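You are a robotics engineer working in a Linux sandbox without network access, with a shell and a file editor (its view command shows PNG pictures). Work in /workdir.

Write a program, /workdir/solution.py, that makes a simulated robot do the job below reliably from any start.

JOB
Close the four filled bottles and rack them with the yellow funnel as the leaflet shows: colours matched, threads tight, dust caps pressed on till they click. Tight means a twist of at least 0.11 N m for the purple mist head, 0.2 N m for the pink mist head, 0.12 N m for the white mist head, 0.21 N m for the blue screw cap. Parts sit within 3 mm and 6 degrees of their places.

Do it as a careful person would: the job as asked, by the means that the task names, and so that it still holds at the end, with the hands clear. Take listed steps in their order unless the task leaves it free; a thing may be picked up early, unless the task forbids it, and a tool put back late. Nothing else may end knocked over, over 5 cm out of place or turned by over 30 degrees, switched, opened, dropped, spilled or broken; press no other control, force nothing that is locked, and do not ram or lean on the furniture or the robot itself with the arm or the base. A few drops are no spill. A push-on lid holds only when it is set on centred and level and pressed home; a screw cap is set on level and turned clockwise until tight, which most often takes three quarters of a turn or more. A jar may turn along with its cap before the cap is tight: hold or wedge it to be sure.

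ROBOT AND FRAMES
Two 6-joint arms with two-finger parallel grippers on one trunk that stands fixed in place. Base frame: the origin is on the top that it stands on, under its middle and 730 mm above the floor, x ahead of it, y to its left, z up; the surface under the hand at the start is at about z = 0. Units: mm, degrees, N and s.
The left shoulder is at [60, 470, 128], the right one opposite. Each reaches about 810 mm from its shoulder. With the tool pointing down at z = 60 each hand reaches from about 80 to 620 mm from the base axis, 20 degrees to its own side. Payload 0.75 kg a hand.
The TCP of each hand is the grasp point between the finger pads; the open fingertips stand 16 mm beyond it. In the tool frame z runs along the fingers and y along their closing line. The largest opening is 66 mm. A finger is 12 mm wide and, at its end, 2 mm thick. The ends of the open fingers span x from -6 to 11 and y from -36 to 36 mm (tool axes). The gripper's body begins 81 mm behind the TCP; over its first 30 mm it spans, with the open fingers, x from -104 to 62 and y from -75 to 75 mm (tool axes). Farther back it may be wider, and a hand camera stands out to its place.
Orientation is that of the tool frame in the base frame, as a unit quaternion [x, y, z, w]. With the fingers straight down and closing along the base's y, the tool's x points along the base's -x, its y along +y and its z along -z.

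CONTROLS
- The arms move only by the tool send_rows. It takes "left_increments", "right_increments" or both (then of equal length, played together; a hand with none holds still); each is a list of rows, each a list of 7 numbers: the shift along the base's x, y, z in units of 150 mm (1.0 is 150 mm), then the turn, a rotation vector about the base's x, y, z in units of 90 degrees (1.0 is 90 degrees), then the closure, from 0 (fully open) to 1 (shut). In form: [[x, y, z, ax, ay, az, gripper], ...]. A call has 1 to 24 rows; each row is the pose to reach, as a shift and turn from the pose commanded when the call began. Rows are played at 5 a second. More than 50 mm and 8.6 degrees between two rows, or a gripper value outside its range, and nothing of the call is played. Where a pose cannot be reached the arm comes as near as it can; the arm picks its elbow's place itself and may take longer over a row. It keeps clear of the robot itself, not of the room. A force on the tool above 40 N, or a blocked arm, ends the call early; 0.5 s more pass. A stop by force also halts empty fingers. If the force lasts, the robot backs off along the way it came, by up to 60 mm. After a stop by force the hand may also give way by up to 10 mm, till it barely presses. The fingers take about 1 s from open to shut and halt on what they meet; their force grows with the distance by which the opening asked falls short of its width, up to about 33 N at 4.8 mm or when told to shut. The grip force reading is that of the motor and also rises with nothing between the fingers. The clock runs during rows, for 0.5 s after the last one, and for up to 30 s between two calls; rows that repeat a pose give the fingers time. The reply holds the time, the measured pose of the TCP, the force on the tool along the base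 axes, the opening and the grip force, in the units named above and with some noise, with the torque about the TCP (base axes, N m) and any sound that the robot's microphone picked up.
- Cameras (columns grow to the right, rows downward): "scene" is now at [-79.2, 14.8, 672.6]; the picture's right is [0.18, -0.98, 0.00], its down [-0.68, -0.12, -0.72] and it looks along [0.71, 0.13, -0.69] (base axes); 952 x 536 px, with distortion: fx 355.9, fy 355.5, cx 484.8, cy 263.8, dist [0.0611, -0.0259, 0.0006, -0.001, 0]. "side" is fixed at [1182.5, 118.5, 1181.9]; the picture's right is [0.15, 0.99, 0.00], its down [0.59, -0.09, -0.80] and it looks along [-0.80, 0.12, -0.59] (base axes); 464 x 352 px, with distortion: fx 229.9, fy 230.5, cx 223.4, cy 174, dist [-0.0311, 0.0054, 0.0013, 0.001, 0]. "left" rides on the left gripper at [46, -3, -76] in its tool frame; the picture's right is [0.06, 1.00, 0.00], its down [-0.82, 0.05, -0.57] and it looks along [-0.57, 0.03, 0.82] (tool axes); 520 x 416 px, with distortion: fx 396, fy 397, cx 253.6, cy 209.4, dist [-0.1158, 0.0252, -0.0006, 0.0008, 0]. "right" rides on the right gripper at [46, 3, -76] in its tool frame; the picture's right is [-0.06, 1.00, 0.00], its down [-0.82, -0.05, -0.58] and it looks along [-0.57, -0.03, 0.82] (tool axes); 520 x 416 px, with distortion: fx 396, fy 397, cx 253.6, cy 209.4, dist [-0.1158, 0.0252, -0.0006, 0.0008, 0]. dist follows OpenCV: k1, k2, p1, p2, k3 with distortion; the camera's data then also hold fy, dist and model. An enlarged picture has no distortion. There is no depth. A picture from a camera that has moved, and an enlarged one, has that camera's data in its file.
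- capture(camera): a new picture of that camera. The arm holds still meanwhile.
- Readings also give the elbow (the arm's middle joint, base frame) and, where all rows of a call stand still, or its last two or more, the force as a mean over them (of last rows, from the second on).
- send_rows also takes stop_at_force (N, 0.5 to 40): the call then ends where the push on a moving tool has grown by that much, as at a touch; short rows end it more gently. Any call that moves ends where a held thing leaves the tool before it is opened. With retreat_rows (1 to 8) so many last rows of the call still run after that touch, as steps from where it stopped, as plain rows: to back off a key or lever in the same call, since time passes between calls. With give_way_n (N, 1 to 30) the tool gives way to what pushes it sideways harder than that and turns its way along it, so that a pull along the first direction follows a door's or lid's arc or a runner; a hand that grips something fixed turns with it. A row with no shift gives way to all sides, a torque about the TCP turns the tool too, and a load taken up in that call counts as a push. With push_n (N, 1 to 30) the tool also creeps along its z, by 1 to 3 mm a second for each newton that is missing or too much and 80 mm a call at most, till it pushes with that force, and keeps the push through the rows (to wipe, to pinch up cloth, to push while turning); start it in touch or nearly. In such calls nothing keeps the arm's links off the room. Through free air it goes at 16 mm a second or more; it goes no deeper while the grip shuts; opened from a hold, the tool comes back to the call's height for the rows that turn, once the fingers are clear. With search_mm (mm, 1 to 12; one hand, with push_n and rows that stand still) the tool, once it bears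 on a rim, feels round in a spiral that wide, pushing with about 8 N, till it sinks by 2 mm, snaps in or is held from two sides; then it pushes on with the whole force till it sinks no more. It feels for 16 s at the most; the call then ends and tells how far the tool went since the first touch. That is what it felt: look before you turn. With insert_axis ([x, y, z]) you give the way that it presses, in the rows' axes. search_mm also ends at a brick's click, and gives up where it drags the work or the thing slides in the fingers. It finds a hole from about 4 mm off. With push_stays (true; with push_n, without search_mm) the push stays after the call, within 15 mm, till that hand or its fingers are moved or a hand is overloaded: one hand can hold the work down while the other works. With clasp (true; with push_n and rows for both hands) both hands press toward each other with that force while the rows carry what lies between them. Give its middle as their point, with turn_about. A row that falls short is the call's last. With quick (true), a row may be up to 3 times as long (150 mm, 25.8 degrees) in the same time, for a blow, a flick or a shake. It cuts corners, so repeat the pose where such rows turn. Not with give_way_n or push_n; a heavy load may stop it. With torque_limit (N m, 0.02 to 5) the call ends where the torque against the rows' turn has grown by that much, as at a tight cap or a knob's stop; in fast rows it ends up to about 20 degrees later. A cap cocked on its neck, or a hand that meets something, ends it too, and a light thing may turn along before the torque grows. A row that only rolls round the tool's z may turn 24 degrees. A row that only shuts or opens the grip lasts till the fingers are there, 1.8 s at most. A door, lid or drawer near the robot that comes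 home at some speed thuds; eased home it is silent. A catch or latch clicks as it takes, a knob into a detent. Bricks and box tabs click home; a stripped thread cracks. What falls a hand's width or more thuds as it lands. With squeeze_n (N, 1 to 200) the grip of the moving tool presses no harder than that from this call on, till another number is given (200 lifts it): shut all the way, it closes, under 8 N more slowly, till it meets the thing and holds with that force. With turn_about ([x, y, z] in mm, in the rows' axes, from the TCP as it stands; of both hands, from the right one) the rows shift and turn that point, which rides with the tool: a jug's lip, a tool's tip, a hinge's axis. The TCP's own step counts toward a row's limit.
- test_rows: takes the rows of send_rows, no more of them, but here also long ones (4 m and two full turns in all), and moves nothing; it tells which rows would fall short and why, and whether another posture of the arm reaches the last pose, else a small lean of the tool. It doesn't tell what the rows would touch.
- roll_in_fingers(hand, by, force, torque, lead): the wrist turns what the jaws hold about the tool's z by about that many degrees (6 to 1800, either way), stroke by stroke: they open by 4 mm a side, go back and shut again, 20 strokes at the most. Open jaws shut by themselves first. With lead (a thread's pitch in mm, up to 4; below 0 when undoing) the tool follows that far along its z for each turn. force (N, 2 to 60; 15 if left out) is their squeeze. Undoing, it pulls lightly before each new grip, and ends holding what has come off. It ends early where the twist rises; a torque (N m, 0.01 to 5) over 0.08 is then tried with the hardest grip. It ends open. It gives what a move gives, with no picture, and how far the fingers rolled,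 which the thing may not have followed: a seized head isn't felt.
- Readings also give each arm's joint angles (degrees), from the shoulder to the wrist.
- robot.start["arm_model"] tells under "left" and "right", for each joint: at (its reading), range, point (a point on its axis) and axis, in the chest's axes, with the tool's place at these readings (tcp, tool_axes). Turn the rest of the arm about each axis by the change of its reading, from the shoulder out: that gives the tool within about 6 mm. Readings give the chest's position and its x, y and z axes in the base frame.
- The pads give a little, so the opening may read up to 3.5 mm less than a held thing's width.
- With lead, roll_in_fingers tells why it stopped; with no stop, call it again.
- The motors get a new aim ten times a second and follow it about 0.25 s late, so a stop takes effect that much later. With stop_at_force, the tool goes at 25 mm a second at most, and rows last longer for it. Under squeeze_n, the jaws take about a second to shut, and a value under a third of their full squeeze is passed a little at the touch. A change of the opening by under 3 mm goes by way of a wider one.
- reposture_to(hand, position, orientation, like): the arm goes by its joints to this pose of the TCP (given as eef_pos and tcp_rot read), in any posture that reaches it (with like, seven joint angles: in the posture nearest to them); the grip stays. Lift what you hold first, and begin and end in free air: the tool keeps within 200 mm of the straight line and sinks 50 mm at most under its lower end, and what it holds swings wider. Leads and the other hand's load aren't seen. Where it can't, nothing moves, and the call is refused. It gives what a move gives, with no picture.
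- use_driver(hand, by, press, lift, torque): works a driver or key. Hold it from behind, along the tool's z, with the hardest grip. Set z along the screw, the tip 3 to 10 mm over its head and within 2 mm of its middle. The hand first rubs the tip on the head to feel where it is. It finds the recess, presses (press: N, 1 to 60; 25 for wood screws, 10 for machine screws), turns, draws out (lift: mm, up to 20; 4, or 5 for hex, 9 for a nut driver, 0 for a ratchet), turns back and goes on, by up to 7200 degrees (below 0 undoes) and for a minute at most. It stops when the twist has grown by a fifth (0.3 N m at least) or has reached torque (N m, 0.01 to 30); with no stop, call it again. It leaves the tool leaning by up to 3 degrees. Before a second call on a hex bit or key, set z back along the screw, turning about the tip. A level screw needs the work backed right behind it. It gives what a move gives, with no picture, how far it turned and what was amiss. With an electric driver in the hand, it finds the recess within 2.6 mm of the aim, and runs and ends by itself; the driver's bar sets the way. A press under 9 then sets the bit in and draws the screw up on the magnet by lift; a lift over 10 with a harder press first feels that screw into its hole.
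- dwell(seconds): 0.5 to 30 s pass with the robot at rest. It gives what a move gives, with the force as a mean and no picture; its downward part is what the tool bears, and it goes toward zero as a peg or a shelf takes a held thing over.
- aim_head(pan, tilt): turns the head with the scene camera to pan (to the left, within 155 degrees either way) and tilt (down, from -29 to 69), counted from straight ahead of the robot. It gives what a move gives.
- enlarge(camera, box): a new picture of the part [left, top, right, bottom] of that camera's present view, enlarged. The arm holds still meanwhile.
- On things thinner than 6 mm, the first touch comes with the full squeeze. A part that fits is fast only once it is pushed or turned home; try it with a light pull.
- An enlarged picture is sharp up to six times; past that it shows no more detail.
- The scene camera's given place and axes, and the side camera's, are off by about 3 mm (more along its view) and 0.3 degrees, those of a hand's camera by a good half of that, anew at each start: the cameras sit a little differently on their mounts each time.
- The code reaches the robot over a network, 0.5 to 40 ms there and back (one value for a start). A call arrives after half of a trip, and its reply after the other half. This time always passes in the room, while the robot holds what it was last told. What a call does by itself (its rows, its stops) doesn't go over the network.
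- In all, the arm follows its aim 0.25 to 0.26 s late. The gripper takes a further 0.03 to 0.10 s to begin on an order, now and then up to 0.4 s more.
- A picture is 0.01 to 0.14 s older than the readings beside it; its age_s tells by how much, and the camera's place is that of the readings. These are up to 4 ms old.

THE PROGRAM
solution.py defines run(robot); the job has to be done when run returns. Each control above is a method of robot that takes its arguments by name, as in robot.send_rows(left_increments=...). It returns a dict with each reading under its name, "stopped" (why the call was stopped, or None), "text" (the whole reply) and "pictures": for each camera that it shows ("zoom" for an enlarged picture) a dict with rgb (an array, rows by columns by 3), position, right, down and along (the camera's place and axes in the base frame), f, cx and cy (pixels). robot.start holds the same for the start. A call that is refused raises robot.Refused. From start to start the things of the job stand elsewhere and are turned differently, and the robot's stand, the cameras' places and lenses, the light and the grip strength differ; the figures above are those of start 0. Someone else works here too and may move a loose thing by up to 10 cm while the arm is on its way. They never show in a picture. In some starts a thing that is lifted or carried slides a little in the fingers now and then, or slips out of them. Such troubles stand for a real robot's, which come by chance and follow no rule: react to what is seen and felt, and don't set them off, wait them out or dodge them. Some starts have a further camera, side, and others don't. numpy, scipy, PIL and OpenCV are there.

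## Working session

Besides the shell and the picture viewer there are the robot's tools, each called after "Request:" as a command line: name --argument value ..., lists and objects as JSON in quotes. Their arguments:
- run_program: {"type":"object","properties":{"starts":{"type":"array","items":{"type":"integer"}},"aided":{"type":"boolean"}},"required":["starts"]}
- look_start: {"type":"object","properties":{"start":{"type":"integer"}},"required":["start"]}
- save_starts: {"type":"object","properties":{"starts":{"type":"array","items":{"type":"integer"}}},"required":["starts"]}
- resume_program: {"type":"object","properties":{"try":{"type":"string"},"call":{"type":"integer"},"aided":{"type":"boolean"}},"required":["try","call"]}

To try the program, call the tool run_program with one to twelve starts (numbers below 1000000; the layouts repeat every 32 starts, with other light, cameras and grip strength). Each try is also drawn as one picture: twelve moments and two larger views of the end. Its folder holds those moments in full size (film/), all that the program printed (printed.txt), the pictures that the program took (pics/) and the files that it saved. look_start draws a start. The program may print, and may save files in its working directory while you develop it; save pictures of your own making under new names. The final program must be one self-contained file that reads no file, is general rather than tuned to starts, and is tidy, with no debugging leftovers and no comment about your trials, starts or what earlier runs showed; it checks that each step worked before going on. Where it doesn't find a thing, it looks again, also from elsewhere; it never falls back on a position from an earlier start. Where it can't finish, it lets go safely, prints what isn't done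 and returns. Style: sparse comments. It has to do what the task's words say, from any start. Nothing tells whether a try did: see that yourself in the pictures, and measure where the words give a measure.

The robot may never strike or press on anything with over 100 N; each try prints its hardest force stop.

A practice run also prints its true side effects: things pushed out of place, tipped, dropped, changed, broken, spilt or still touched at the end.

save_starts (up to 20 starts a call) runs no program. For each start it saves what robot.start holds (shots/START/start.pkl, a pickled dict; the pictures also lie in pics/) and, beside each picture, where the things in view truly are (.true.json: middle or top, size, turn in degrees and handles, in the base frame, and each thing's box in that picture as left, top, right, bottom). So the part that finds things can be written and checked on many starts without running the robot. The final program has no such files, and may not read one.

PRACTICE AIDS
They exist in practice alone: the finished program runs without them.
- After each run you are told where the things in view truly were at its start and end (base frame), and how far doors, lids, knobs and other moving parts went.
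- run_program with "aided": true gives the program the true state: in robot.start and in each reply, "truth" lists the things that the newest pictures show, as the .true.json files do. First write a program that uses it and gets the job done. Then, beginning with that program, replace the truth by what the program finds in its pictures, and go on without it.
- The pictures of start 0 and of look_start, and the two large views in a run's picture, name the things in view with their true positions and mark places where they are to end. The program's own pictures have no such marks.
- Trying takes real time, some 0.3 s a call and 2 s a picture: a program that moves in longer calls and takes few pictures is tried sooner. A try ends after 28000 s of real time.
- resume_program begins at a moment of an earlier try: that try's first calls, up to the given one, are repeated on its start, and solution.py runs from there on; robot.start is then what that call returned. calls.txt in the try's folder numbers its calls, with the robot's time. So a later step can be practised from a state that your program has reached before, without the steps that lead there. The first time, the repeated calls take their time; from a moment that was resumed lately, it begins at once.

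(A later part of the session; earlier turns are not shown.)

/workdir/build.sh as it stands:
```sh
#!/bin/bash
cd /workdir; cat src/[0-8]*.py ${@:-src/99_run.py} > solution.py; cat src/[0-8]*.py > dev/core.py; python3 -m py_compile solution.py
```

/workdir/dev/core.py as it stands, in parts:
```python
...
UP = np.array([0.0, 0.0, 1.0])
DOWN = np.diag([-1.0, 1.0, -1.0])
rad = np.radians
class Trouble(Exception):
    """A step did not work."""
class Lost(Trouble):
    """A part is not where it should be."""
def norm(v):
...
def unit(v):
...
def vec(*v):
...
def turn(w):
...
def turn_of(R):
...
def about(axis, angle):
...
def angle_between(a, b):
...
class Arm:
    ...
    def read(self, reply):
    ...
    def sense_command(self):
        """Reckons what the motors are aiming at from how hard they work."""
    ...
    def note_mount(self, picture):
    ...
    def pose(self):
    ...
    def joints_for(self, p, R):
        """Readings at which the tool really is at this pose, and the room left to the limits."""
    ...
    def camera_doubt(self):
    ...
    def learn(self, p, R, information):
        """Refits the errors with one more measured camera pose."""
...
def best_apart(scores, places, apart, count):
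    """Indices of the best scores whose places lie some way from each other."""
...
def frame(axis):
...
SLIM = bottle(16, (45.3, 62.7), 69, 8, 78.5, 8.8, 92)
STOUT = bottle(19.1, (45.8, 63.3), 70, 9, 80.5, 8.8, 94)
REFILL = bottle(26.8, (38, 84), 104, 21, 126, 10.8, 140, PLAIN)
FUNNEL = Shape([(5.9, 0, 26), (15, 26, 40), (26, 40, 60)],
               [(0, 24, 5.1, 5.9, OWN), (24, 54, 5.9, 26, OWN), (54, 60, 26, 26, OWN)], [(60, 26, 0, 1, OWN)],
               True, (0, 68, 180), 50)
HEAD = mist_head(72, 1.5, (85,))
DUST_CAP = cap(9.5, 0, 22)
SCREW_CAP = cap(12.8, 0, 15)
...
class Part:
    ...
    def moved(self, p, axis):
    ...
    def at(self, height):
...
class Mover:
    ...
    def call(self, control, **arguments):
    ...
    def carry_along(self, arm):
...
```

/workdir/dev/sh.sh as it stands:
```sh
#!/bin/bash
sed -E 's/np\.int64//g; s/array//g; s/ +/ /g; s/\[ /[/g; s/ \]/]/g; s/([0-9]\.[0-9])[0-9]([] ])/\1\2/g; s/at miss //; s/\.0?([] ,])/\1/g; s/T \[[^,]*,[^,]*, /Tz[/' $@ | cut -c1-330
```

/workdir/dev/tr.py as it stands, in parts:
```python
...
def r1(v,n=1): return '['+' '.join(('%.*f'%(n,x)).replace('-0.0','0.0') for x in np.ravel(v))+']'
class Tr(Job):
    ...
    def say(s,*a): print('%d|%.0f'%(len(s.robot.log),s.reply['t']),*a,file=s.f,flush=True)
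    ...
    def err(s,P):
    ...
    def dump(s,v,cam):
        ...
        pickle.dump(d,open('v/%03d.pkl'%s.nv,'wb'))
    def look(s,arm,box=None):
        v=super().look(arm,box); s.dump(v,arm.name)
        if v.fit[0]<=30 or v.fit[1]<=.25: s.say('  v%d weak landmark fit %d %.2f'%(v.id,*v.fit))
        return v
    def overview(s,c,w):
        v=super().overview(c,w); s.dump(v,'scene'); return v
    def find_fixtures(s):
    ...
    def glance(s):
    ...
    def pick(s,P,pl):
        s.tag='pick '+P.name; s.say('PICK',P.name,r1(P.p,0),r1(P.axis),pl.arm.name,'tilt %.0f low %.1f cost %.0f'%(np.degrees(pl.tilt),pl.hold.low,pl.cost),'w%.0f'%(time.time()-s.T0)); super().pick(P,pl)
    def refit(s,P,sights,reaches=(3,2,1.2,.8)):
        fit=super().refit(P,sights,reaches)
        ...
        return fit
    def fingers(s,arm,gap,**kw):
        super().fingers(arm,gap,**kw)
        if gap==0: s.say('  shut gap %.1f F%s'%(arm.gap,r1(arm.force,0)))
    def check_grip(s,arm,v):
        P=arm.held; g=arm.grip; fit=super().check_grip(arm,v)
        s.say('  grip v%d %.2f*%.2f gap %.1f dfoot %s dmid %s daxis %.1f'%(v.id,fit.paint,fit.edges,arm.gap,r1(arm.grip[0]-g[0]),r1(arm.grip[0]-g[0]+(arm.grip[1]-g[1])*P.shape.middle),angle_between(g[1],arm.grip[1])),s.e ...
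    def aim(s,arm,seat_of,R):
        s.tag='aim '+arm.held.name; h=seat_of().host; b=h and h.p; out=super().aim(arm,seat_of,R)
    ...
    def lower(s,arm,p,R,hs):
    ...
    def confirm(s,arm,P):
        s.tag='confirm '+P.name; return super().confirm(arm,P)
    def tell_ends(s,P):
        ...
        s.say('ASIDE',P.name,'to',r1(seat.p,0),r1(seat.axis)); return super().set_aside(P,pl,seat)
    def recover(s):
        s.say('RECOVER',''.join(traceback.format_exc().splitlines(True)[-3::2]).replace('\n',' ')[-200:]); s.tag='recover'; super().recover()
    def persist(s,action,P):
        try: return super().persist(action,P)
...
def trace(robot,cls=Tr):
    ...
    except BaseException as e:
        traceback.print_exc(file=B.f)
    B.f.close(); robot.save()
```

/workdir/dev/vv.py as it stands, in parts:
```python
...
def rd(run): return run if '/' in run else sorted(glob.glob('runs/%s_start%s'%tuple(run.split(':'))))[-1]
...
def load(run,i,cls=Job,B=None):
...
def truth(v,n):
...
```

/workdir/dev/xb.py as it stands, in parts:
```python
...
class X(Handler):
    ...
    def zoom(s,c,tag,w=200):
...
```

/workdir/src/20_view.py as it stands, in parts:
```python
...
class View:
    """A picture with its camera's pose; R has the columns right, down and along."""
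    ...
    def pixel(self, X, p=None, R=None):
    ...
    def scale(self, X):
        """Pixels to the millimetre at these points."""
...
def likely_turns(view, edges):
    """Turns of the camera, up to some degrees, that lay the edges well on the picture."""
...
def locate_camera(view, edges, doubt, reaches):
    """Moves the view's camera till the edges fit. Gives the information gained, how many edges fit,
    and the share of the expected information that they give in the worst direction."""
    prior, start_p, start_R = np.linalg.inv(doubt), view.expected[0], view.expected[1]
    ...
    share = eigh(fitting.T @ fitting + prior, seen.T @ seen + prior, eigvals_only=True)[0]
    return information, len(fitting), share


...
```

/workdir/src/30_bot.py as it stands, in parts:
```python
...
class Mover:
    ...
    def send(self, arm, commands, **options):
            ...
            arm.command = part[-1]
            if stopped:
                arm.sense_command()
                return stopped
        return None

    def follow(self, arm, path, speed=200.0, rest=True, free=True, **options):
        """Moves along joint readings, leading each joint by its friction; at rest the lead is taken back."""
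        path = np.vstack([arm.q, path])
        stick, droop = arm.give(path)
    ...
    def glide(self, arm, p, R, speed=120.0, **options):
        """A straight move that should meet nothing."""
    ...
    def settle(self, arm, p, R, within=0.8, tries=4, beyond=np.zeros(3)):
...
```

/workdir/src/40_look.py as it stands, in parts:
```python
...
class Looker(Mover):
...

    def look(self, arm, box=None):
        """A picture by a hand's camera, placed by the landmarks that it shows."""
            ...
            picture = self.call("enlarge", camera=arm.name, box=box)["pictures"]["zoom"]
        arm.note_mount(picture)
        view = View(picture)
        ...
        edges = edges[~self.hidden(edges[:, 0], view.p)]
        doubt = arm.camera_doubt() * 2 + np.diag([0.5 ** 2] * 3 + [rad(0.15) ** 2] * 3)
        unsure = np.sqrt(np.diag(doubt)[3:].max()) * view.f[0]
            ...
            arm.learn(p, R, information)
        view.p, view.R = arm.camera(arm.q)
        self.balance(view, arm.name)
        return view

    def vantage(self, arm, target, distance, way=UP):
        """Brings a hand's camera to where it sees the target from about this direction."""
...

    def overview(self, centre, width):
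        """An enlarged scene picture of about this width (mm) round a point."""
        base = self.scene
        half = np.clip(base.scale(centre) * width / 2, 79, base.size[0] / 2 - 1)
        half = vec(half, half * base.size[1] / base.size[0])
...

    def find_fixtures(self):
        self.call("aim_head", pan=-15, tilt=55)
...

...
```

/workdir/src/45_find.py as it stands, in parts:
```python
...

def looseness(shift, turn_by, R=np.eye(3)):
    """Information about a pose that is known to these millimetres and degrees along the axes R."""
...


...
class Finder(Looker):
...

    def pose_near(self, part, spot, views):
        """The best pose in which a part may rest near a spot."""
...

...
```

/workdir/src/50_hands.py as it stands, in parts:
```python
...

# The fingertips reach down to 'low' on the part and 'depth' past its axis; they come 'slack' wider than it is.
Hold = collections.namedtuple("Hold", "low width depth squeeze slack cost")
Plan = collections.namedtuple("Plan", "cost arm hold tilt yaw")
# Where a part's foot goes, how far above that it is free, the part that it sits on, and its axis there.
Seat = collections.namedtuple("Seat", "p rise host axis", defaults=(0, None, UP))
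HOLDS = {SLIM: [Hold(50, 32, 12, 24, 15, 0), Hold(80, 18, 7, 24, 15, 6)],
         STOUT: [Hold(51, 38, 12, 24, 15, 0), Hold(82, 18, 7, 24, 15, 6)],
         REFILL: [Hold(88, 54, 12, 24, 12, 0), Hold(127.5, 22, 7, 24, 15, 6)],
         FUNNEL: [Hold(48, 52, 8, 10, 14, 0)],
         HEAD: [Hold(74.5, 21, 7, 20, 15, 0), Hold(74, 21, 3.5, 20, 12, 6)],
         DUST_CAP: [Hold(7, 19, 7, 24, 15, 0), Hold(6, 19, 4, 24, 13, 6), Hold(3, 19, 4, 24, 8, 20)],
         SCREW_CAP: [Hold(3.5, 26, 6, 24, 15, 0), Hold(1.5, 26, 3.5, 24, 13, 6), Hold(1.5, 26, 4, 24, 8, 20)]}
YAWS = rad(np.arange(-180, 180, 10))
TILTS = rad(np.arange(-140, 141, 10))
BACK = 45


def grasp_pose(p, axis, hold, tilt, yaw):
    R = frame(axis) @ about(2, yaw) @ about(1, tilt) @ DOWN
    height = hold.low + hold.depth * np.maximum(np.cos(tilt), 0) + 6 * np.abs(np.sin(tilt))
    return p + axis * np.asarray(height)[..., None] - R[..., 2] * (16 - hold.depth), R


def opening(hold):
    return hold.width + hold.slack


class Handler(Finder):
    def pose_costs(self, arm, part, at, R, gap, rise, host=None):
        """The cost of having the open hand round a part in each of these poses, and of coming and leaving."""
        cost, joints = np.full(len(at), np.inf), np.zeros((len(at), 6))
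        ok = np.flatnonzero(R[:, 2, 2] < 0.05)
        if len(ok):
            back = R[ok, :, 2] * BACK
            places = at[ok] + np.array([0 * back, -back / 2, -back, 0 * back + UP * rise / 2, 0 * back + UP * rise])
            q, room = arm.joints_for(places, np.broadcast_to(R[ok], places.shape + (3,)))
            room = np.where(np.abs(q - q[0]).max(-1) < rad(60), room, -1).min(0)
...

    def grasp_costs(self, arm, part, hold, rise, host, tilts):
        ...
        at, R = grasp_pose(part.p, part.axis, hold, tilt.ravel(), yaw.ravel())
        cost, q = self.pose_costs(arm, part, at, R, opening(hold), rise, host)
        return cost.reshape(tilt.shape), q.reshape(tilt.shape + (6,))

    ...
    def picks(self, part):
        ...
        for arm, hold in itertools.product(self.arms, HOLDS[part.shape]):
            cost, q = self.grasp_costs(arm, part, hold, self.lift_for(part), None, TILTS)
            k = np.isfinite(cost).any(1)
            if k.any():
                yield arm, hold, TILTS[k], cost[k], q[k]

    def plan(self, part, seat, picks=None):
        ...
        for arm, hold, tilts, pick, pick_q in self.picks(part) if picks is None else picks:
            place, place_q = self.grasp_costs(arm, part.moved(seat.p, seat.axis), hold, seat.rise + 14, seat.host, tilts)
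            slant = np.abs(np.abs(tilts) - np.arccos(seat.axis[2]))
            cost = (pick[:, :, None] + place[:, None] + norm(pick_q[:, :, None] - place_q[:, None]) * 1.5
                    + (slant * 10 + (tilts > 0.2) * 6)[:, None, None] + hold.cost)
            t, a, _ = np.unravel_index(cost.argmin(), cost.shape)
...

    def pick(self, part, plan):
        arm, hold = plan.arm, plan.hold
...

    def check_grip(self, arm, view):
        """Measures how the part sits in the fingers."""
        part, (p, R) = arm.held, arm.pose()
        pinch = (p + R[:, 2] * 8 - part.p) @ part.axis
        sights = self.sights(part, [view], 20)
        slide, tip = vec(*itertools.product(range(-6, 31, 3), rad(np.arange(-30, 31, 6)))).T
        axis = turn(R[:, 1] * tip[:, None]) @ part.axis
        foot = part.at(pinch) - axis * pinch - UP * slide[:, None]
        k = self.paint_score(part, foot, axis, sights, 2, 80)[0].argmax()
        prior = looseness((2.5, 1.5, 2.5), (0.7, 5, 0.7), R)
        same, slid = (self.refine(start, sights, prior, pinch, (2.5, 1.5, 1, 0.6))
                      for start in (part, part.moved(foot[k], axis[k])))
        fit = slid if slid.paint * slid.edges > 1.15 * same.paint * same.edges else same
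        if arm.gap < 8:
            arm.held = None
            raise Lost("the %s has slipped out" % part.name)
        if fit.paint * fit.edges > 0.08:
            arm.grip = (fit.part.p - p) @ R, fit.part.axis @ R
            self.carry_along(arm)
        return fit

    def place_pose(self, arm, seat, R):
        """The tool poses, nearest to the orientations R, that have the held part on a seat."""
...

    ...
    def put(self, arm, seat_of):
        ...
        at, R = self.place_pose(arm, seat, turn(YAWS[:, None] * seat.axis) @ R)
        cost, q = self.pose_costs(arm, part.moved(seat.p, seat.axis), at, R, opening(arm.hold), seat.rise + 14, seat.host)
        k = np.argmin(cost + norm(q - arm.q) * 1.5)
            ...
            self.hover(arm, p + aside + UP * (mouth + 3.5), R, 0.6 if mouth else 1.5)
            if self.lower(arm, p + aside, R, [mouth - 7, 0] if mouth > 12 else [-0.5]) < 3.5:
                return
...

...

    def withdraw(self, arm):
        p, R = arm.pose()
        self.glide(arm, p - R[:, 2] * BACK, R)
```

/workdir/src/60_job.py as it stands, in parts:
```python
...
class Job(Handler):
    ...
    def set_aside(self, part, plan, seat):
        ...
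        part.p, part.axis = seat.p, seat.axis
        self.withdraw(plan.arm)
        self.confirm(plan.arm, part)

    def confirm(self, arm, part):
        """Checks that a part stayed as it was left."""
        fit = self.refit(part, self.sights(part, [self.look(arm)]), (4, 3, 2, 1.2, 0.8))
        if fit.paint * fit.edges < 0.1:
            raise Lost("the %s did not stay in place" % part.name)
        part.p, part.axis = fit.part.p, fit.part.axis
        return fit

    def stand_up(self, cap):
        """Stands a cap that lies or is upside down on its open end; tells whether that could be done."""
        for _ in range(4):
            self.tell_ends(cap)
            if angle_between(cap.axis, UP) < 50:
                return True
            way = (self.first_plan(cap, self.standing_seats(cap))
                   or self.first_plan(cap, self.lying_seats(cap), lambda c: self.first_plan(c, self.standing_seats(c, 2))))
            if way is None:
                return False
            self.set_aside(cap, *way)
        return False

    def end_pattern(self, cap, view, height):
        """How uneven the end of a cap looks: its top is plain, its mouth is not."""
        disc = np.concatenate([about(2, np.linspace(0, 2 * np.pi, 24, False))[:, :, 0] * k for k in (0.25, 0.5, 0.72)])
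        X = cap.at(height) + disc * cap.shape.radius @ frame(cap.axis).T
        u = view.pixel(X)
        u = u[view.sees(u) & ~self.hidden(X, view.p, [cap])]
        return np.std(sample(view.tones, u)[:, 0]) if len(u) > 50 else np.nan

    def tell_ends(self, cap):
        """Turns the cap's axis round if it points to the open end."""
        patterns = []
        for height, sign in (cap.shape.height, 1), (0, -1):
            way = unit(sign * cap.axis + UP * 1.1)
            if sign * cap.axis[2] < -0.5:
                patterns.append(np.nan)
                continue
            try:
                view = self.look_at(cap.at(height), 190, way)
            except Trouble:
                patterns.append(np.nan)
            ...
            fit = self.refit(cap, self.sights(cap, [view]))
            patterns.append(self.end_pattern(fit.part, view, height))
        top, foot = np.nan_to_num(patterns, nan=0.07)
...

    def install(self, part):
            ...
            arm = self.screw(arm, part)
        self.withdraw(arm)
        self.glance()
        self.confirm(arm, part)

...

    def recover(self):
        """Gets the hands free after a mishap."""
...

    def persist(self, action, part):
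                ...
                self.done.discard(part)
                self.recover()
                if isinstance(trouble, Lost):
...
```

```bash
cd /workdir && python3 - <<'E'
def sub(p,*pairs):
    s=open(p).read()
    for a,b in pairs:
        assert s.count(a)==1,(p,a,s.count(a))
        s=s.replace(a,b)
    open(p,'w').write(s)
open('dev/ed.py','w').write('''def sub(p,*pairs):
    p='/workdir/'+p; s=open(p).read()
    for a,b in pairs:
        assert s.count(a)==1,(p,a,s.count(a))
        s=s.replace(a,b)
    open(p,'w').write(s)
def between(p,a,b,new):
    p='/workdir/'+p; s=open(p).read(); assert s.count(a)==1,(p,a,s.count(a)); i=s.index(a); j=s.index(b,i+1) if b else len(s)
    open(p,'w').write(s[:i]+new+s[j:])
''')
import sys; sys.path.insert(0,'dev'); from ed import *
sub('src/20_view.py',('''Gives the information gained, how many edges fit,
    and the share of the expected information that they give in the worst direction."""''','''Gives the information gained, how many edges fit,
    how many should, and the share of the expected information that they give in the worst direction."""'''),
 ("return information, len(fitting), share","return information, len(fitting), len(seen), share"))
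between('src/40_look.py','        doubt = arm.camera_doubt() * 2','        view.p, view.R = arm.camera(arm.q)\n        self.balance','''        doubt = arm.camera_doubt() * 2 + np.diag([1.0] * 3 + [rad(0.25) ** 2] * 3)
        unsure = np.sqrt(np.diag(doubt)[3:].max()) * view.f[0] > 8
        fits = []
        for R in likely_turns(view, edges) if unsure else [view.R]:
            view.p, view.R = view.expected[0], R
            fits.append(locate_camera(view, edges, doubt, (12, 9, 6, 4, 3, 2)) + (view.p, view.R))
        information, fitting, seen, share, p, R = max(fits, key=lambda fit: fit[1] * (fit[3] + 0.3))
        view.fit = fitting, seen, share, False  # DEV
        if (fitting > 30 and share > 0.15) if unsure else fitting > max(15, seen / 2):
            view.fit = fitting, seen, share, True  # DEV
            arm.learn(p, R, information)
''')
between('src/40_look.py','    def look(self, arm, box=None):','        arm.note_mount(picture)','''    def look(self, arm):
        """A picture by a hand's camera, placed by the landmarks that it shows."""
        picture = self.call("capture", camera=arm.name)["pictures"][arm.name]
''')
sub('src/40_look.py',('''    def vantage(self''','''    def zoom(self, arm, view, centre, width):
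        """An enlarged picture of about this width (mm) round a point of a view that was just taken."""
        half = np.clip(view.scale(centre) * width / 2, view.size[0] / 12, view.size[0] / 2 - 1)
        half = half * view.size / view.size[0]
        middle = np.clip(view.pixel(centre), half, view.size - half)
        box = [int(v) for v in np.r_[middle - half, middle + half]]
        camera = arm.name if arm else "scene"
        zoomed = View(self.call("enlarge", camera=camera, box=box)["pictures"]["zoom"])
        zoomed.p, zoomed.R = view.p, view.R
        for other in self.arms:
            (block_fingers if other is arm else block_arm)(zoomed, other)
        self.balance(zoomed, camera)
        return zoomed

    def vantage(self'''))
between('src/40_look.py','    def overview(self, centre, width):','    def find_fixtures','''    def overview(self, centre, width):
        return self.zoom(None, self.scene, centre, width)

''')
sub('src/45_find.py',('''def looseness(''','''def quality(fit):
    return fit.edges * (0.4 + fit.paint)


def looseness('''),
('''    def pose_near(self''','''    def relocate(self, part, view):
        """The best fit for a part within some millimetres of where it is thought to be."""
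        sights = self.sights(part, [view], 10)
        shifts = [vec(x, y, 0) for x in range(-8, 9, 4) for y in range(-8, 9, 4) if x * x + y * y < 90]
        fits = [self.refit(part.moved(part.p + shift, part.axis), sights) for shift in shifts]
        return max(fits, key=lambda fit: quality(fit) - 0.006 * norm(fit.part.middle() - part.middle()))

    def pose_near(self'''))
between('src/50_hands.py','    def check_grip(self','    def place_pose','''    def check_grip(self, arm, view):
        """Measures how the part sits in the fingers; gives how far it has slid since the last look."""
        part, (p, R) = arm.held, arm.pose()
        pinch = (p + R[:, 2] * 8 - part.p) @ part.axis
        sights = self.sights(part, [view], 30)
        slides = np.arange(0, 15 + part.shape.height / 4, 4)
        slide, tip = vec(*itertools.product(slides, rad(np.arange(-30, 31, 6)))).T
        axis = turn(R[:, 1] * tip[:, None]) @ part.axis
        foot = part.at(pinch) - axis * pinch - UP * slide[:, None]
        likely = np.argsort(-self.paint_score(part, foot, axis, sights, 2, 80)[0])[:3]
        prior = looseness((2.5, 1.5, 2.5), (0.7, 5, 0.7), R)
        fits = [self.refine(part.moved(foot[k], axis[k]), sights, prior, pinch + slide[k] * part.axis[2], (2.5, 1.5, 1, 0.6))
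                for k in np.r_[np.flatnonzero(tip == 0), likely]]
        fit = max(fits, key=lambda fit: quality(fit) * (1.12 if fit is fits[0] else 1))
        slid = norm(fit.part.middle() - part.middle())
        if quality(fit) > 0.2:
            arm.grip = (fit.part.p - p) @ R, fit.part.axis @ R
            self.carry_along(arm)
        self.dbg = fit, fits  # DEV
        return slid

''')
E
./build.sh; cat > dev/e1.py <<'E'
from vv import *
def er(v,P):
    t=truth(v,P.name); return t and ((P.at(P.shape.height/2)-t[0]).round(0),'t%.0f/%d'%(angle_between(P.axis,UP),t[1]))
for run in sys.argv[1:]:
  for i in range(11,len(glob.glob(rd(run)+'/v/*'))+1):
    B,v=load(run,i); a=v.arm; k,n=(v.tag.split(' ',1)+[''])[:2]
    if a is None or k not in('pick','aim','confirm'): continue
    P=B.parts[n]; t0=time.time()
    if a.held:
        s=B.check_grip(a,v); f,fits=B.dbg; print(run,i,'grip',n[:8],'%.2f*%.2f q%.2f slid %.1f'%(f.paint,f.edges,quality(f),s),*er(v,P),'others',' '.join('%.0f'%(quality(x)*100) for x in fits),'%.1fs'%(time.time()-t0))
    else:
        f=B.relocate(P,v); print(run,i,k,n[:8],'%.2f*%.2f q%.2f'%(f.paint,f.edges,quality(f)),(f.part.p-P.p).round(1),*er(v,f.part),'%.1fs'%(time.time()-t0))
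E
./py dev/e1.py 022:0 022:4 022:14 | dev/sh.sh; ./py dev/e1.py 022:1 | dev/sh.sh | sed -n '8,22p'
```

```text
022:0 12 pick purple-b 0.44*0.8 q0.7 [0.8 1 -0.1] [1 2 0] t0/0 0.3s
022:0 13 grip purple-b 0.47*0.4 q0.4 slid 16.1 [-2 5 12] t1/4 others 17 18 23 36 42 42 36 19 20 20 42 42 32 0.3s
022:0 15 grip purple-b 0.40*0.5 q0.4 slid 1.5 [-0 4 13] t0/3 others 43 34 38 32 17 20 20 26 18 17 38 34 43 0.3s
022:0 16 grip purple-b 0.35*0.4 q0.3 slid 2.7 [-0 3 14] t0/9 others 33 31 22 24 24 25 24 21 18 13 35 31 36 0.2s
022:0 18 pick purple-b 0.39*0.3 q0.2 [1.8 -0 -0] [-3 5 23] t0/10 0.3s
022:4 12 pick purple-b 0.08*0.7 q0.3 [-0.4 -0.1 -0] [-1 0 1] t0/0 0.4s
022:4 17 pick purple-b 0.06*0.7 q0.3 [-0.2 0 0] [-1 0 1] t0/0 0.3s
022:4 22 pick purple-b 0.55*0.8 q0.8 [-0.4 0.2 0] [-1 0 1] t0/0 0.4s
022:4 23 grip purple-b 0.69*0.8 q0.9 slid 1.1 [-0 1 -1] t1/1 others 95 78 36 25 24 25 22 25 20 14 95 78 95 0.4s
022:4 25 grip purple-b 0.47*0.8 q0.7 slid 1.1 [1 1 -0] t0/0 others 74 47 28 25 24 24 26 20 26 20 74 75 47 0.2s
022:4 27 confirm purple-b 0.14*0.8 q0.4 [0.8 0.1 0] [1 1 0] t0/0 0.4s
022:4 29 pick pink-ban 0.34*0.7 q0.5 [1.1 -0.2 -0.2] [-1 -0 0] t33/33 0.4s
022:4 30 grip pink-ban 0.64*0.6 q0.7 slid 0.4 [0 1 1] t33/33 others 71 44 16 13 19 14 15 8 6 7 71 63 57 0.3s
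022:4 32 grip pink-ban 0.50*0.7 q0.6 slid 1 [0 -1 -1] t0/1 others 66 52 56 43 26 22 22 18 17 16 66 37 56 0.2s
022:4 34 confirm pink-ban 0.26*0.6 q0.4 [0.3 -0.2 -0] [0 -0 -0] t0/0 0.4s
022:4 36 pick white-ba 0.39*0.7 q0.6 [1.2 -5.7 0.3] [-1 -0 0] t0/0 0.3s
022:4 37 grip white-ba 0.74*0.8 q0.9 slid 1 [-1 -1 1] t0/0 others 94 40 36 41 29 33 26 25 22 19 94 92 61 0.2s
022:4 39 grip white-ba 0.56*0.7 q0.7 slid 0.6 [0 -0 -0] t0/0 others 75 37 37 31 21 27 26 27 23 23 77 70 64 0.3s
022:4 41 confirm white-ba 0.32*0.7 q0.5 [-0.7 0.5 0.2] [0 1 0] t0/0 0.4s
022:4 43 pick refill b 0.09*0.6 q0.3 [-6.2 -2.2 -0.2] [-7 -2 0] t0/0 0.4s
022:4 49 pick refill b 0.10*0.6 q0.3 [-5.7 -1.8 -0.2] [-7 -2 0] t0/0 0.4s
022:4 55 pick refill b 0.12*0.7 q0.3 [-5.2 -1.9 -0.1] [-6 -2 1] t0/0 0.4s
022:4 61 pick refill b 0.11*0.6 q0.3 [-4.9 -1.3 -0.2] [-6 -1 0] t0/0 0.4s
022:14 14 pick blue scr 0.60*0.9 q0.9 [-0.3 -0.2 0.3] [-0 -0 -0] t89/90 0.3s
022:14 15 grip blue scr 0.13*0.9 q0.5 slid 0.1 [-0 0 -0] t89/90 others 52 45 16 6 5 18 18 14 0.1s
022:14 17 grip blue scr 0.57*0.9 q0.9 slid 0.3 [-1 -1 -0] t90/89 others 95 96 17 14 3 96 96 31 0.1s
022:14 18 confirm blue scr 0.77*0.9 q1.1 [0.6 0.3 -0.4] [-1 0 -1] t90/90 0.3s
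022:14 22 pick blue scr 0.76*0.9 q1.1 [1 0.3 -0.3] [0 1 -1] t91/90 0.4s
022:14 23 grip blue scr 0.57*0.9 q0.9 slid 0.2 [0 0 0] t92/90 others 93 77 56 28 13 21 92 23 0.2s
022:14 25 grip blue scr 0.49*0.9 q0.8 slid 0.3 [1 3 -4] t1/178 others 86 21 13 4 21 31 92 26 0.2s
022:14 26 confirm blue scr 0.73*0.5 q0.5 [-1.5 6.7 -0.1] [0 9 -1] t0/180 0.4s
022:14 31 pick white du 0.79*0.8 q0.9 [0.1 0.2 0.4] [-0 -0 -0] t90/90 0.4s
022:14 32 grip white du 0.49*1 q0.8 slid 1.1 [-0 0 1] t92/90 others 89 60 34 6 9 10 55 53 28 0.2s
022:14 34 grip white du 0.44*1 q0.8 slid 0.1 [-1 0 1] t90/88 others 84 56 26 19 16 23 41 21 47 0.2s
022:14 35 confirm white du 0.76*0.8 q0.9 [-1.8 -1.5 0.2] [-1 1 -0] t90/90 0.4s
022:14 39 pick white du 0.76*0.7 q0.8 [2.2 -1.9 0.1] [1 -1 -0] t91/90 0.4s
022:14 40 grip white du 0.31*0.9 q0.7 slid 2.1 [-0 1 1] t92/90 others 70 42 32 17 23 28 26 22 56 0.2s
022:14 42 grip white du 0.58*0.7 q0.7 slid 0.4 [-2 -1 -0] t3/2 others 70 7 11 7 7 12 27 44 29 0.1s
022:14 43 confirm white du 0.60*0.8 q0.8 [-1.1 -1.3 0.1] [-2 -0 0] t0/0 0.3s
022:14 46 pick purple-b 0.57*0.7 q0.7 [0.4 0.6 0.1] [-0 2 1] t0/0 0.4s
022:14 47 grip purple-b 0.68*0.8 q0.8 slid 1 [-0 1 -1] t1/0 others 87 73 37 36 25 27 24 26 19 20 83 87 73 0.3s
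022:14 49 grip purple-b 0.51*0.7 q0.6 slid 0.6 [-0 -0 -1] t0/1 others 65 37 31 28 27 27 23 26 20 19 64 62 50 0.2s
022:14 51 confirm purple-b 0.21*0.8 q0.4 [-0.8 -0.5 0.1] [0 -1 0] t0/0 0.3s
022:14 53 pick pink-ban 0.59*0.7 q0.6 [-0.2 0.3 0] [-1 0 1] t0/0 0.4s
022:14 54 grip pink-ban 0.65*0.6 q0.7 slid 0.8 [0 1 -0] t2/1 others 72 44 30 27 18 18 19 22 21 17 72 51 32 0.3s
022:14 56 grip pink-ban 0.55*0.6 q0.6 slid 0.1 [0 -0 -0] t1/1 others 63 37 32 27 17 16 19 22 17 18 62 56 63 0.2s
022:14 58 confirm pink-ban 0.04*0.6 q0.2 [-0.1 -0.1 0] [-1 -1 0] t0/0 0.3s
022:1 28 confirm pink-ban 0.39*0.7 q0.5 [0.8 0.7 0] [-0 1 0] t0/0 0.3s
022:1 31 pick white-ba 0.58*0.8 q0.7 [-0.1 0.4 0.3] [-1 0 1] t0/0 0.3s
022:1 33 pick white-ba 0.18*0.3 q0.1 [-0 -5.5 0] [-15 -66 63] t1/90 0.3s
022:1 36 pick white-ba 0.76*0.6 q0.7 [-0.4 -1.2 0.3] [-1 -2 0] t89/90 0.3s
022:1 37 grip white-ba 0.41*0.4 q0.3 slid 16.1 [0 -1 -17] t92/90 others 28 29 27 33 39 32 39 24 21 13 33 31 34 0.2s
022:1 39 grip white-ba 0.33*0.3 q0.2 slid 19.5 [12 -3 -24] t0/2 others 10 16 14 11 14 22 11 12 5 17 13 13 14 0.2s
022:1 40 confirm white-ba 0.11*0.4 q0.2 [0.9 0.5 0] [11 -1 0] t0/0 0.3s
022:1 45 pick white-ba 0.61*0.8 q0.8 [-0.4 0.3 0.1] [-1 1 -0] t0/0 0.4s
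022:1 46 grip white-ba 0.76*0.8 q0.9 slid 0.6 [-1 1 0] t0/0 others 95 63 45 41 42 37 28 29 32 29 95 63 95 0.2s
022:1 48 grip white-ba 0.56*0.7 q0.7 slid 0.2 [0 1 1] t0/0 others 74 50 40 40 50 42 39 36 27 32 74 50 70 0.3s
022:1 50 confirm white-ba 0.20*0.8 q0.4 [0.2 -0.2 0] [0 1 0] t0/0 0.4s
022:1 53 pick refill b 0.41*0.6 q0.5 [0.5 -0.2 -0.1] [-0 -0 0] t0/0 0.6s
022:1 54 grip refill b 0.43*0.6 q0.5 slid 1.1 [0 1 -0] t0/0 others 50 42 40 43 36 30 20 26 24 21 19 23 21 20 50 40 0.5s
022:1 56 grip refill b 0.41*0.6 q0.5 slid 0.5 [-0 0 0] t0/1 others 53 52 47 38 29 26 20 21 22 20 19 16 13 52 53 47 0.3s
022:1 58 confirm refill b 0.29*0.4 q0.3 [1.5 2.5 0] [1 2 0] t0/0 0.6s
```

```bash
cd /workdir && cat > /tmp/e.py <<'E'
from ed import *
sub('src/45_find.py',('return fit.edges * (0.4 + fit.paint)','return fit.edges * (1 + fit.paint)'),("- 0.006 * norm(fit.part.middle()","- 0.01 * norm(fit.part.middle()"))
between('src/50_hands.py','        slides = np.arange(0, 15','        slid = norm(','''        slide, aside, tip = vec((0, 0, 0), *itertools.product(np.arange(-3, 15 + part.shape.height / 4, 3), range(-6, 7, 3),
                                                              rad(np.arange(-30, 31, 5)))).T
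        axis = turn(R[:, 1] * tip[:, None]) @ part.axis
        foot = part.at(pinch) - axis * pinch - UP * slide[:, None] + np.cross(UP, R[:, 1]) * aside[:, None]
        paint = self.paint_score(part, foot, axis, sights, 2, 60)[0]
        prior = looseness((2.5, 1.5, 2.5), (1, 5, 1), R)
        fits = [self.refine(part.moved(foot[k], axis[k]), sights, prior, pinch + slide[k] * part.axis[2], (2.5, 1.5, 1, 0.6))
                for k in [0] + best_apart(paint, np.c_[slide, aside, tip * 30], 5, 12)]
        fit = max(fits, key=lambda fit: quality(fit) - 0.15 * min(norm(fit.part.middle() - part.middle()) / 8, 1))
''')
sub('src/50_hands.py',("if quality(fit) > 0.2:","if quality(fit) > 0.55:"))
E
./py /tmp/e.py; ./build.sh; ./py dev/e1.py 022:0 022:4 022:14 022:1 > /tmp/o; (grep -v 'grip' /tmp/o | awk '{split($6,a,"q"); split($5,b,"q"); if (a[2]+b[2]<0.85) print}'; grep grip /tmp/o | awk '{split($6,a,"q"); if (a[2]<1.0 || $8>2) print}') | sed 's/others.*//' | cut -c1-150
```

```text
022:0 18 pick purple-b 0.13*0.40 q0.46 [-0.5  3.  -0. ] [-5.  8. 23.] t0/10 0.4s
022:4 12 pick purple-b 0.08*0.75 q0.81 [-0.4 -0.1 -0. ] [-1.  0.  1.] t0/0 0.4s
022:4 17 pick purple-b 0.06*0.75 q0.79 [-0.2  0.   0. ] [-1.  0.  1.] t0/0 0.4s
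022:4 43 pick refill b 0.09*0.69 q0.75 [-6.2 -2.2 -0.2] [-7. -2.  0.] t0/0 0.3s
022:4 49 pick refill b 0.10*0.67 q0.74 [-5.7 -1.8 -0.2] [-7. -2.  0.] t0/0 0.3s
022:4 55 pick refill b 0.12*0.70 q0.78 [-5.2 -1.9 -0.1] [-6. -2.  1.] t0/0 0.4s
022:4 61 pick refill b 0.11*0.68 q0.76 [-4.9 -1.3 -0.2] [-6. -1.  0.] t0/0 0.3s
022:14 14 pick blue scr 0.60*0.98 q1.57 [-0.3 -0.2  0.3] [-0. -0. -0.] t89/90 0.3s
022:14 18 confirm blue scr 0.77*0.94 q1.67 [ 0.6  0.3 -0.4] [-1.  0. -1.] t90/90 0.2s
022:14 22 pick blue scr 0.76*0.96 q1.69 [ 1.   0.3 -0.3] [ 0.  1. -1.] t91/90 0.3s
022:14 26 confirm blue scr 0.73*0.53 q0.91 [-1.5  6.7 -0.1] [ 0.  9. -1.] t0/180 0.3s
022:14 31 pick white du 0.79*0.82 q1.47 [0.1 0.2 0.4] [-0. -0. -0.] t90/90 0.3s
022:14 35 confirm white du 0.76*0.83 q1.47 [-1.8 -1.5  0.2] [-1.  1. -0.] t90/90 0.3s
022:14 39 pick white du 0.76*0.70 q1.23 [ 2.2 -1.9  0.1] [ 1. -1. -0.] t91/90 0.3s
022:14 43 confirm white du 0.60*0.85 q1.36 [-1.1 -1.3  0.1] [-2. -0.  0.] t0/0 0.3s
022:14 58 confirm pink-ban 0.04*0.62 q0.65 [-0.1 -0.1  0. ] [-1. -1.  0.] t0/0 0.3s
022:1 33 pick white-ba 0.18*0.31 q0.37 [-0.  -5.5  0. ] [-15. -66.  63.] t1/90 0.4s
022:1 40 confirm white-ba 0.11*0.41 q0.45 [0.9 0.5 0. ] [11. -1.  0.] t0/0 0.3s
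022:1 53 pick refill b 0.41*0.62 q0.88 [ 0.5 -0.2 -0.1] [-0. -0.  0.] t0/0 0.5s
022:1 58 confirm refill b 0.20*0.52 q0.62 [-0.4  0.7 -0. ] [-1. -0. -0.] t0/0 0.4s
022:1 62 pick yellow f 0.84*0.90 q1.65 [-0.1  0.4 -0.1] [ 0.  1. -0.] t0/0 0.3s
022:1 67 confirm yellow f 0.82*0.59 q1.08 [ 1.1 -0.6 -0.1] [ 1.  0. -0.] t0/0 0.3s
022:0 13 grip purple-b 0.55*0.53 q0.82 slid 33.4 [ 2.  1. -5.] t1/4 
022:0 15 grip purple-b 0.36*0.77 q1.04 slid 13.7 [0. 0. 1.] t4/3 
022:0 16 grip purple-b 0.33*0.81 q1.08 slid 10.8 [-0.  1.  3.] t7/9 
022:14 15 grip blue scr 0.13*0.97 q1.10 slid 0.1 [-0.  0. -0.] t89/90 
022:14 17 grip blue scr 0.57*0.97 q1.53 slid 0.3 [-1. -1. -0.] t90/89 
022:14 23 grip blue scr 0.57*1.00 q1.57 slid 2.2 [ 0. -0. -2.] t91/90 
022:14 25 grip blue scr 0.49*0.97 q1.44 slid 0.3 [ 1.  3. -4.] t1/178 
022:14 32 grip white du 0.49*1.00 q1.49 slid 1.1 [-0.  0.  1.] t92/90 
022:14 34 grip white du 0.44*1.00 q1.44 slid 0.1 [-1.  0.  1.] t90/88 
022:14 40 grip white du 0.31*0.98 q1.28 slid 2.1 [0. 1. 1.] t92/90 
022:14 42 grip white du 0.58*0.71 q1.13 slid 0.4 [-2. -1. -0.] t3/2 
022:1 37 grip white-ba 0.12*0.55 q0.61 slid 1.8 [-1. -1.  0.] t92/90 
022:1 39 grip white-ba 0.37*0.35 q0.47 slid 20.4 [12. -3. -4.] t0/2 
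022:1 54 grip refill b 0.43*0.63 q0.90 slid 1.3 [ 0.  1. -1.] t0/0 
022:1 56 grip refill b 0.41*0.70 q0.98 slid 0.4 [-0.  0.  0.] t0/1 
022:1 63 grip yellow f 0.77*1.00 q1.77 slid 1.7 [ 1.  0. -2.] t3/0 
022:1 65 grip yellow f 0.79*0.96 q1.73 slid 2.1 [ 1. 14.  1.] t33/2 
```

```bash
cd /workdir && cat > /tmp/e.py <<'E'
from ed import *
between('src/50_hands.py','# The fingertips reach down','class Handler','''# The fingertips reach down to 'low' on the part and 'depth' past its axis; they come 'slack' wider than it is.
# A lying cap can also be taken askew, so that it turns between the fingers, or by its ends.
Hold = collections.namedtuple("Hold", "low width depth squeeze slack cost skew", defaults=(0,))
Plan = collections.namedtuple("Plan", "cost arm hold tilt yaw")
# Where a part's foot goes, how far above that it is free, the part that it sits on, and its axis there.
Seat = collections.namedtuple("Seat", "p rise host axis", defaults=(0, None, UP))
HOLDS = {SLIM: [Hold(32, 32, 12, 28, 15, 0), Hold(50, 32, 12, 28, 13, 12), Hold(80, 18, 7, 28, 15, 30)],
         STOUT: [Hold(32, 38, 12, 28, 15, 0), Hold(51, 38, 12, 28, 13, 12), Hold(82, 18, 7, 28, 15, 30)],
         REFILL: [Hold(66, 54, 12, 28, 12, 0), Hold(88, 54, 12, 28, 12, 12), Hold(127.5, 22, 7, 28, 15, 30)],
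         FUNNEL: [Hold(48, 52, 8, 10, 14, 0)],
         HEAD: [Hold(74.5, 21, 7, 20, 15, 0), Hold(74, 21, 3.5, 20, 12, 6)],
         DUST_CAP: [Hold(7, 19, 7, 24, 15, 0), Hold(6, 19, 4, 24, 13, 6), Hold(3, 19, 4, 24, 8, 20),
                    Hold(5, 19, 4, 24, 14, 40, 25), Hold(5, 19, 4, 24, 14, 40, -25), Hold(5, 22, 4, 24, 10, 30, 90)],
         SCREW_CAP: [Hold(3.5, 26, 6, 24, 15, 0), Hold(1.5, 26, 3.5, 24, 13, 6), Hold(1.5, 26, 4, 24, 8, 20),
                     Hold(1.5, 26, 4, 24, 12, 40, 20), Hold(1.5, 26, 4, 24, 12, 40, -20), Hold(1.5, 15, 4, 24, 12, 30, 90)]}
YAWS = rad(np.arange(-180, 180, 10))
TILTS = rad(np.arange(-140, 141, 10))
BACK = 45


def grasp_pose(p, axis, hold, tilt, yaw):
    R = frame(axis) @ about(2, yaw) @ about(1, tilt) @ DOWN @ about(2, rad(hold.skew))
    height = hold.low + hold.depth * np.maximum(np.cos(tilt), 0) + 6 * np.abs(np.sin(tilt))
    return p + axis * np.asarray(height)[..., None] - R[..., 2] * (16 - hold.depth), R


def opening(hold):
    return hold.width + hold.slack


def back_off(part, hold):
    """How far the hand draws back to be clear of a part."""
    return max(BACK, part.shape.height - hold.low + 6)


''')
sub('src/50_hands.py',
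('def pose_costs(self, arm, part, at, R, gap, rise, host=None):','def pose_costs(self, arm, part, at, R, hold, rise, host=None):'),
('        cost, joints = np.full(len(at), np.inf), np.zeros((len(at), 6))\n','        cost, joints, gap = np.full(len(at), np.inf), np.zeros((len(at), 6)), opening(hold)\n'),
('back = R[ok, :, 2] * BACK','back = R[ok, :, 2] * back_off(part, hold)'),
('self.pose_costs(arm, part, at, R, opening(hold), rise, host)','self.pose_costs(arm, part, at, R, hold, rise, host)'),
('at, R, opening(arm.hold), seat.rise + 14, seat.host)','at, R, arm.hold, seat.rise + 14, seat.host)'),
('''            cost, q = self.grasp_costs(arm, part, hold, self.lift_for(part), None, TILTS)
            k = np.isfinite(cost).any(1)
            if k.any():
                yield arm, hold, TILTS[k], cost[k], q[k]
''','''            if hold.skew and abs(part.axis[2]) > 0.2:
                continue
            tilts = TILTS[np.abs(np.abs(TILTS) - np.pi / 2) < rad(1 if hold.skew == 90 else 25 if hold.skew else 180)]
            cost, q = self.grasp_costs(arm, part, hold, self.lift_for(part), None, tilts)
            k = np.isfinite(cost).any(1)
            if k.any():
                yield arm, hold, tilts[k], cost[k], q[k]
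'''),
('''            place, place_q = self.grasp_costs(arm, part.moved(seat.p, seat.axis), hold, seat.rise + 14, seat.host, tilts)
''','''            place, place_q = self.grasp_costs(arm, part.moved(seat.p, seat.axis), hold._replace(skew=hold.skew // 90 * 90 * (hold.skew > 0)),
                                              seat.rise + 14, seat.host, tilts)
'''.replace("hold.skew // 90 * 90 * (hold.skew > 0)","90 * (hold.skew == 90)")),
('(slant * 10 + (tilts > 0.2) * 6)','(slant * 15 + (tilts > 0.2) * 6)'))
between('src/50_hands.py','    def pick(self, part, plan):','    def check_grip','''    def confirm(self, arm, part):
        """Checks with a hand's camera that a part is where it is thought to be, and corrects that."""
        fit = self.relocate(part, self.look(arm))
        if quality(fit) < 0.55:
            raise Lost("the %s is not where it should be" % part.name)
        part.p, part.axis = fit.part.p, fit.part.axis

    def pick(self, part, plan):
        arm, hold = plan.arm, plan.hold
        planned, R = grasp_pose(part.p, part.axis, hold, plan.tilt, plan.yaw)
        back = R[:, 2] * back_off(part, hold)
        self.park(self.other(arm))
        arm.hold, arm.closure = hold, 1 - opening(hold) / 66
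        self.travel(arm, arm.joints_for(planned - back, R)[0])
        self.glance()
        self.confirm(arm, part)
        p, R = min((grasp_pose(part.p, part.axis, hold, plan.tilt, yaw) for yaw in rad(np.arange(360))),
                   key=lambda pose: norm(turn_of(pose[1] @ R.T)))
        if norm(p - planned) > 9:
            raise Trouble("the %s has shifted" % part.name)
        near = p - back + R[:, 2] * (17 if part.shape.opaque else 0)
        self.glide(arm, near, R)
        self.settle(arm, near, R, hold.slack / 10, 2)
        self.glide(arm, p - R[:, 2] * 2, R, 60)
        self.settle(arm, p, R, 1.0, 3)
        self.fingers(arm, 0, squeeze_n=hold.squeeze)
        gap = arm.gap
        if not -4.5 < gap - hold.width < 3:
            raise Lost("the fingers did not close on the %s" % part.name)
        p, R = arm.pose()
        axis = unit(part.axis @ R * ((0, 1, 0) if hold.skew == 90 else (1, 0, 1)))
        arm.held, arm.grip = part, ((part.middle() - p) @ R * (1, 0, 1) - axis * part.shape.middle, axis)
        self.glide(arm, p + UP * self.lift_for(part), R, 50)
        if self.check_grip(arm, self.look(arm)) > 6 or abs(arm.gap - gap) > 2.5:
            self.lower(arm, p, R, np.linspace(self.lift_for(part), 0, 11)[1:])
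            self.let_go(arm)
            self.withdraw(arm, part)
            raise Trouble("the %s slid in the fingers" % part.name)

''')
between('src/50_hands.py','        prior = looseness((2.5, 1.5, 2.5), (1, 5, 1), R)','    def place_pose','''        prior = looseness((2.5, 1.5, 2.5), (1, 5, 1), R)
        fits = [self.refine(part, sights, looseness((1.5, 1.5, 1.5), (0.7, 1.5, 0.7), R), pinch, (2.5, 1.5, 1, 0.6))]
        fits += [self.refine(part.moved(foot[k], axis[k]), sights, prior, pinch + slide[k] * part.axis[2], (2.5, 1.5, 1, 0.6))
                 for k in best_apart(paint, np.c_[slide, aside, tip * 30], 5, 12)]
        fit = max(fits, key=lambda fit: quality(fit) - 0.15 * (fit is not fits[0]))
        self.dbg = fit, fits  # DEV
        if quality(fit) < 0.55:
            return 0.0
        slid = norm(fit.part.middle() - part.middle())
        arm.grip = (fit.part.p - p) @ R, fit.part.axis @ R
        self.carry_along(arm)
        return slid

''')
sub('src/50_hands.py',('''vec((0, 0, 0), *itertools.product(np.arange(-3, 15 + part.shape.height / 4, 3), range(-6, 7, 3),
                                                              rad(np.arange(-30, 31, 5)))).T''','''vec(*itertools.product(np.arange(-3, 15 + part.shape.height / 4, 3), range(-6, 7, 3),
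                                                   rad(np.arange(-30, 31, 5)))).T'''),
('''            if self.lower(arm, p + aside, R, [mouth - 7, 0] if mouth > 12 else [-0.5]) < 3.5:''',
 '''            if self.lower(arm, p + aside, R, [mouth - 7, 0] if mouth > 12 else [-0.5]) < max(3.5, mouth - 10):'''),
('''    def withdraw(self, arm):
        p, R = arm.pose()
        self.glide(arm, p - R[:, 2] * BACK, R)''','''    def withdraw(self, arm, part):
        p, R = arm.pose()
        self.glide(arm, p - R[:, 2] * back_off(part, arm.hold), R)'''))
sub('src/30_bot.py',('''            if stopped:
                arm.sense_command()
                return stopped
''','''            if stopped:
                arm.sense_command()
            if arm.held and arm.gap < 4:
                part, arm.held = arm.held, None
                raise Lost("the %s has slipped out of the fingers" % part.name)
            if stopped:
                return stopped
'''))
between('src/60_job.py','    def confirm(self','    def stand_up','')
s=open('src/60_job.py').read()
s=s.replace('self.withdraw(plan.arm)','self.withdraw(plan.arm, part)').replace('            self.withdraw(arm)\n            if room','            self.withdraw(arm, part)\n            if room').replace('        self.withdraw(arm)\n        self.glance()','        self.withdraw(arm, part)\n        self.glance()')
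open('src/60_job.py','w').write(s)
between('src/60_job.py','    def recover(self):','    def persist','''    def recover(self, part):
        """Gets the hands free after a mishap."""
        for arm in self.arms:
            if arm.held:
                for seat in self.standing_seats(part):
                    try:
                        self.put(arm, lambda: seat)
                        break
                    except Trouble:
                        continue
            if arm.hold and arm.gap < opening(arm.hold) - 3:
                self.let_go(arm)
            if arm.hold and arm.pose()[0][2] < 200:
                self.withdraw(arm, part)

''')
sub('src/60_job.py',('self.recover()','self.recover(part)'),('''            patterns.append(self.end_pattern(fit.part, view, height))''','''            patterns.append(self.end_pattern(cap, view, height))'''))
sub('dev/tr.py',("def look(s,arm,box=None):\n        v=super().look(arm,box); s.dump(v,arm.name)\n        if v.fit[0]<=30 or v.fit[1]<=.25: s.say('  v%d weak landmark fit %d %.2f'%(v.id,*v.fit))",
"def look(s,arm):\n        v=super().look(arm); s.dump(v,arm.name)\n        if not v.fit[3] and v.fit[1]>20: s.say('  v%d weak landmark fit %d/%d %.2f'%(v.id,*v.fit[:3]))"),
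("def overview(s,c,w):\n        v=super().overview(c,w); s.dump(v,'scene'); return v","def zoom(s,arm,view,c,w):\n        v=super().zoom(arm,view,c,w); s.dump(v,arm.name if arm else 'scene'); return v"),
("def recover(s):","def recover(s,P):"),("super().recover()","super().recover(P)"),
("''.join(traceback.format_exc().splitlines(True)[-3::2]).replace('\\n',' ')[-200:]","traceback.format_exc().splitlines()[-1][11:200]"))
between('dev/tr.py','    def refit(s,P','    def fingers','''    def relocate(s,P,v):
        fit=super().relocate(P,v); s.say('  fit v%d %.2f*%.2f moved %s'%(s.nv,fit.paint,fit.edges,r1(fit.part.middle()-P.middle())),s.err(fit.part)); return fit
''')
between('dev/tr.py','    def check_grip','    def aim','''    def check_grip(s,arm,v):
        P=arm.held; g=arm.grip; slid=super().check_grip(arm,v); fit,fits=s.dbg
        s.say('  grip v%d %.2f*%.2f%s gap %.1f dmid %s daxis %.1f'%(v.id,fit.paint,fit.edges,'' if fit is fits[0] else ' ALT(%.2f)'%quality(fits[0]),arm.gap,r1(arm.grip[0]-g[0]+(arm.grip[1]-g[1])*P.shape.middle),angle_between(g[1],arm.grip[1])),s.err(P)); return slid
''')
sub('dev/tr.py',("s.tag='confirm '+P.name; return super().confirm(arm,P)","s.tag=s.tag if s.tag.startswith('pick') else 'confirm '+P.name; return super().confirm(arm,P)"),
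("        traceback.print_exc(file=B.f)","        B.say('EXC',repr(e),*['%s:%d'%(f.name,f.lineno) for f in traceback.extract_tb(e.__traceback__)][-7:])"),
("'tilt %.0f low %.1f cost %.0f'%(np.degrees(pl.tilt),pl.hold.low,pl.cost)","'tilt %.0f low %.1f skew %d cost %.0f'%(np.degrees(pl.tilt),pl.hold.low,pl.hold.skew,pl.cost)"))
E
./py /tmp/e.py; ./build.sh;  ./py dev/e1.py 022:0 022:1 | grep grip | awk '{split($6,a,"q"); if (a[2]<1.0 || $8>1.5) print}' | sed 's/others.*//' | cut -c1-150; (T=500 ./py dev/pl2.py 1 10 > /tmp/o1 2>&1 &  T=500 ./py dev/pl2.py 6 19 31 > /tmp/o2 2>&1; wait); cat /tmp/o1 /tmp/o2
```

```text
022:0 13 grip purple-b 0.55*0.53 q0.82 slid 33.4 [ 2.  1. -5.] t1/4 
022:0 15 grip purple-b 0.36*0.77 q1.04 slid 13.7 [0. 0. 1.] t4/3 
022:0 16 grip purple-b 0.33*0.81 q1.08 slid 10.8 [-0.  1.  3.] t7/9 
022:1 37 grip white-ba 0.11*0.47 q0.52 slid 0.0 [-1. -2. -1.] t89/90 
022:1 39 grip white-ba 0.37*0.35 q0.47 slid 0.0 [12. -3. -4.] t0/2 
022:1 54 grip refill b 0.43*0.59 q0.84 slid 1.1 [ 0.  1. -0.] t0/0 
022:1 56 grip refill b 0.41*0.67 q0.95 slid 0.4 [-0.  0.  0.] t0/1 
022:1 63 grip yellow f 0.77*1.00 q1.77 slid 1.7 [ 1.  0. -2.] t3/0 
022:1 65 grip yellow f 0.73*0.93 q1.60 slid 0.9 [ 1.  1. -1.] t0/2 
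1 purple dust cap [ 274. -108.] yb -140.0 215s 0:Lr-90/41nh135 45:Lr-90/72nh135 90:Lr-90/60nh135 135:Lr-100/88nh135 180:Lr-90/42nh135 225:Lr-100/90nh135 270:Lr-90/62nh135 315:Lr-90/74nh135
10 white dust cap [ 267. -151.] yb -140.0 138s 0:Lr-90/51nh135 45:Lr80/102nh135 90:Lr90/71nh45 135:Lr-110/90nh45 180:Lr-110/58nh45 225:Lr-90/92nh180 270:Lr-90/69nh180 315:Lr70/99nh180
6 pink dust cap [ 270. -405.] yb -190.0 44s 0:Lr-100/83nh135 45:Lr-90/84nh135 90:Lr-90/75nh135 135:Sr-60/82n 180:Sr50/106n 225:Lr90/81nh135 270:Lr90/76nh135 315:Lr-90/97nh135
19 white dust cap [ 409. -384.] yb -140.0 66s 0:Sr-50/76n 45:Lr90/97nh135 90:Lr-90/65nh135 135:FAIL 180:Lr-90/81nh135 225:Lr-90/94nh135 270:Lr70/92nh135 315:Lr80/79nh135
31 white dust cap [ 388. -373.] yb -140.0 63s 0:Lr90/79nh135 45:Lr-100/103nh135 90:Lr-100/56nh135 135:FAIL 180:Lr-90/72nh135 225:Lr80/108nh135 270:Lr80/60nh135 315:FAIL
```

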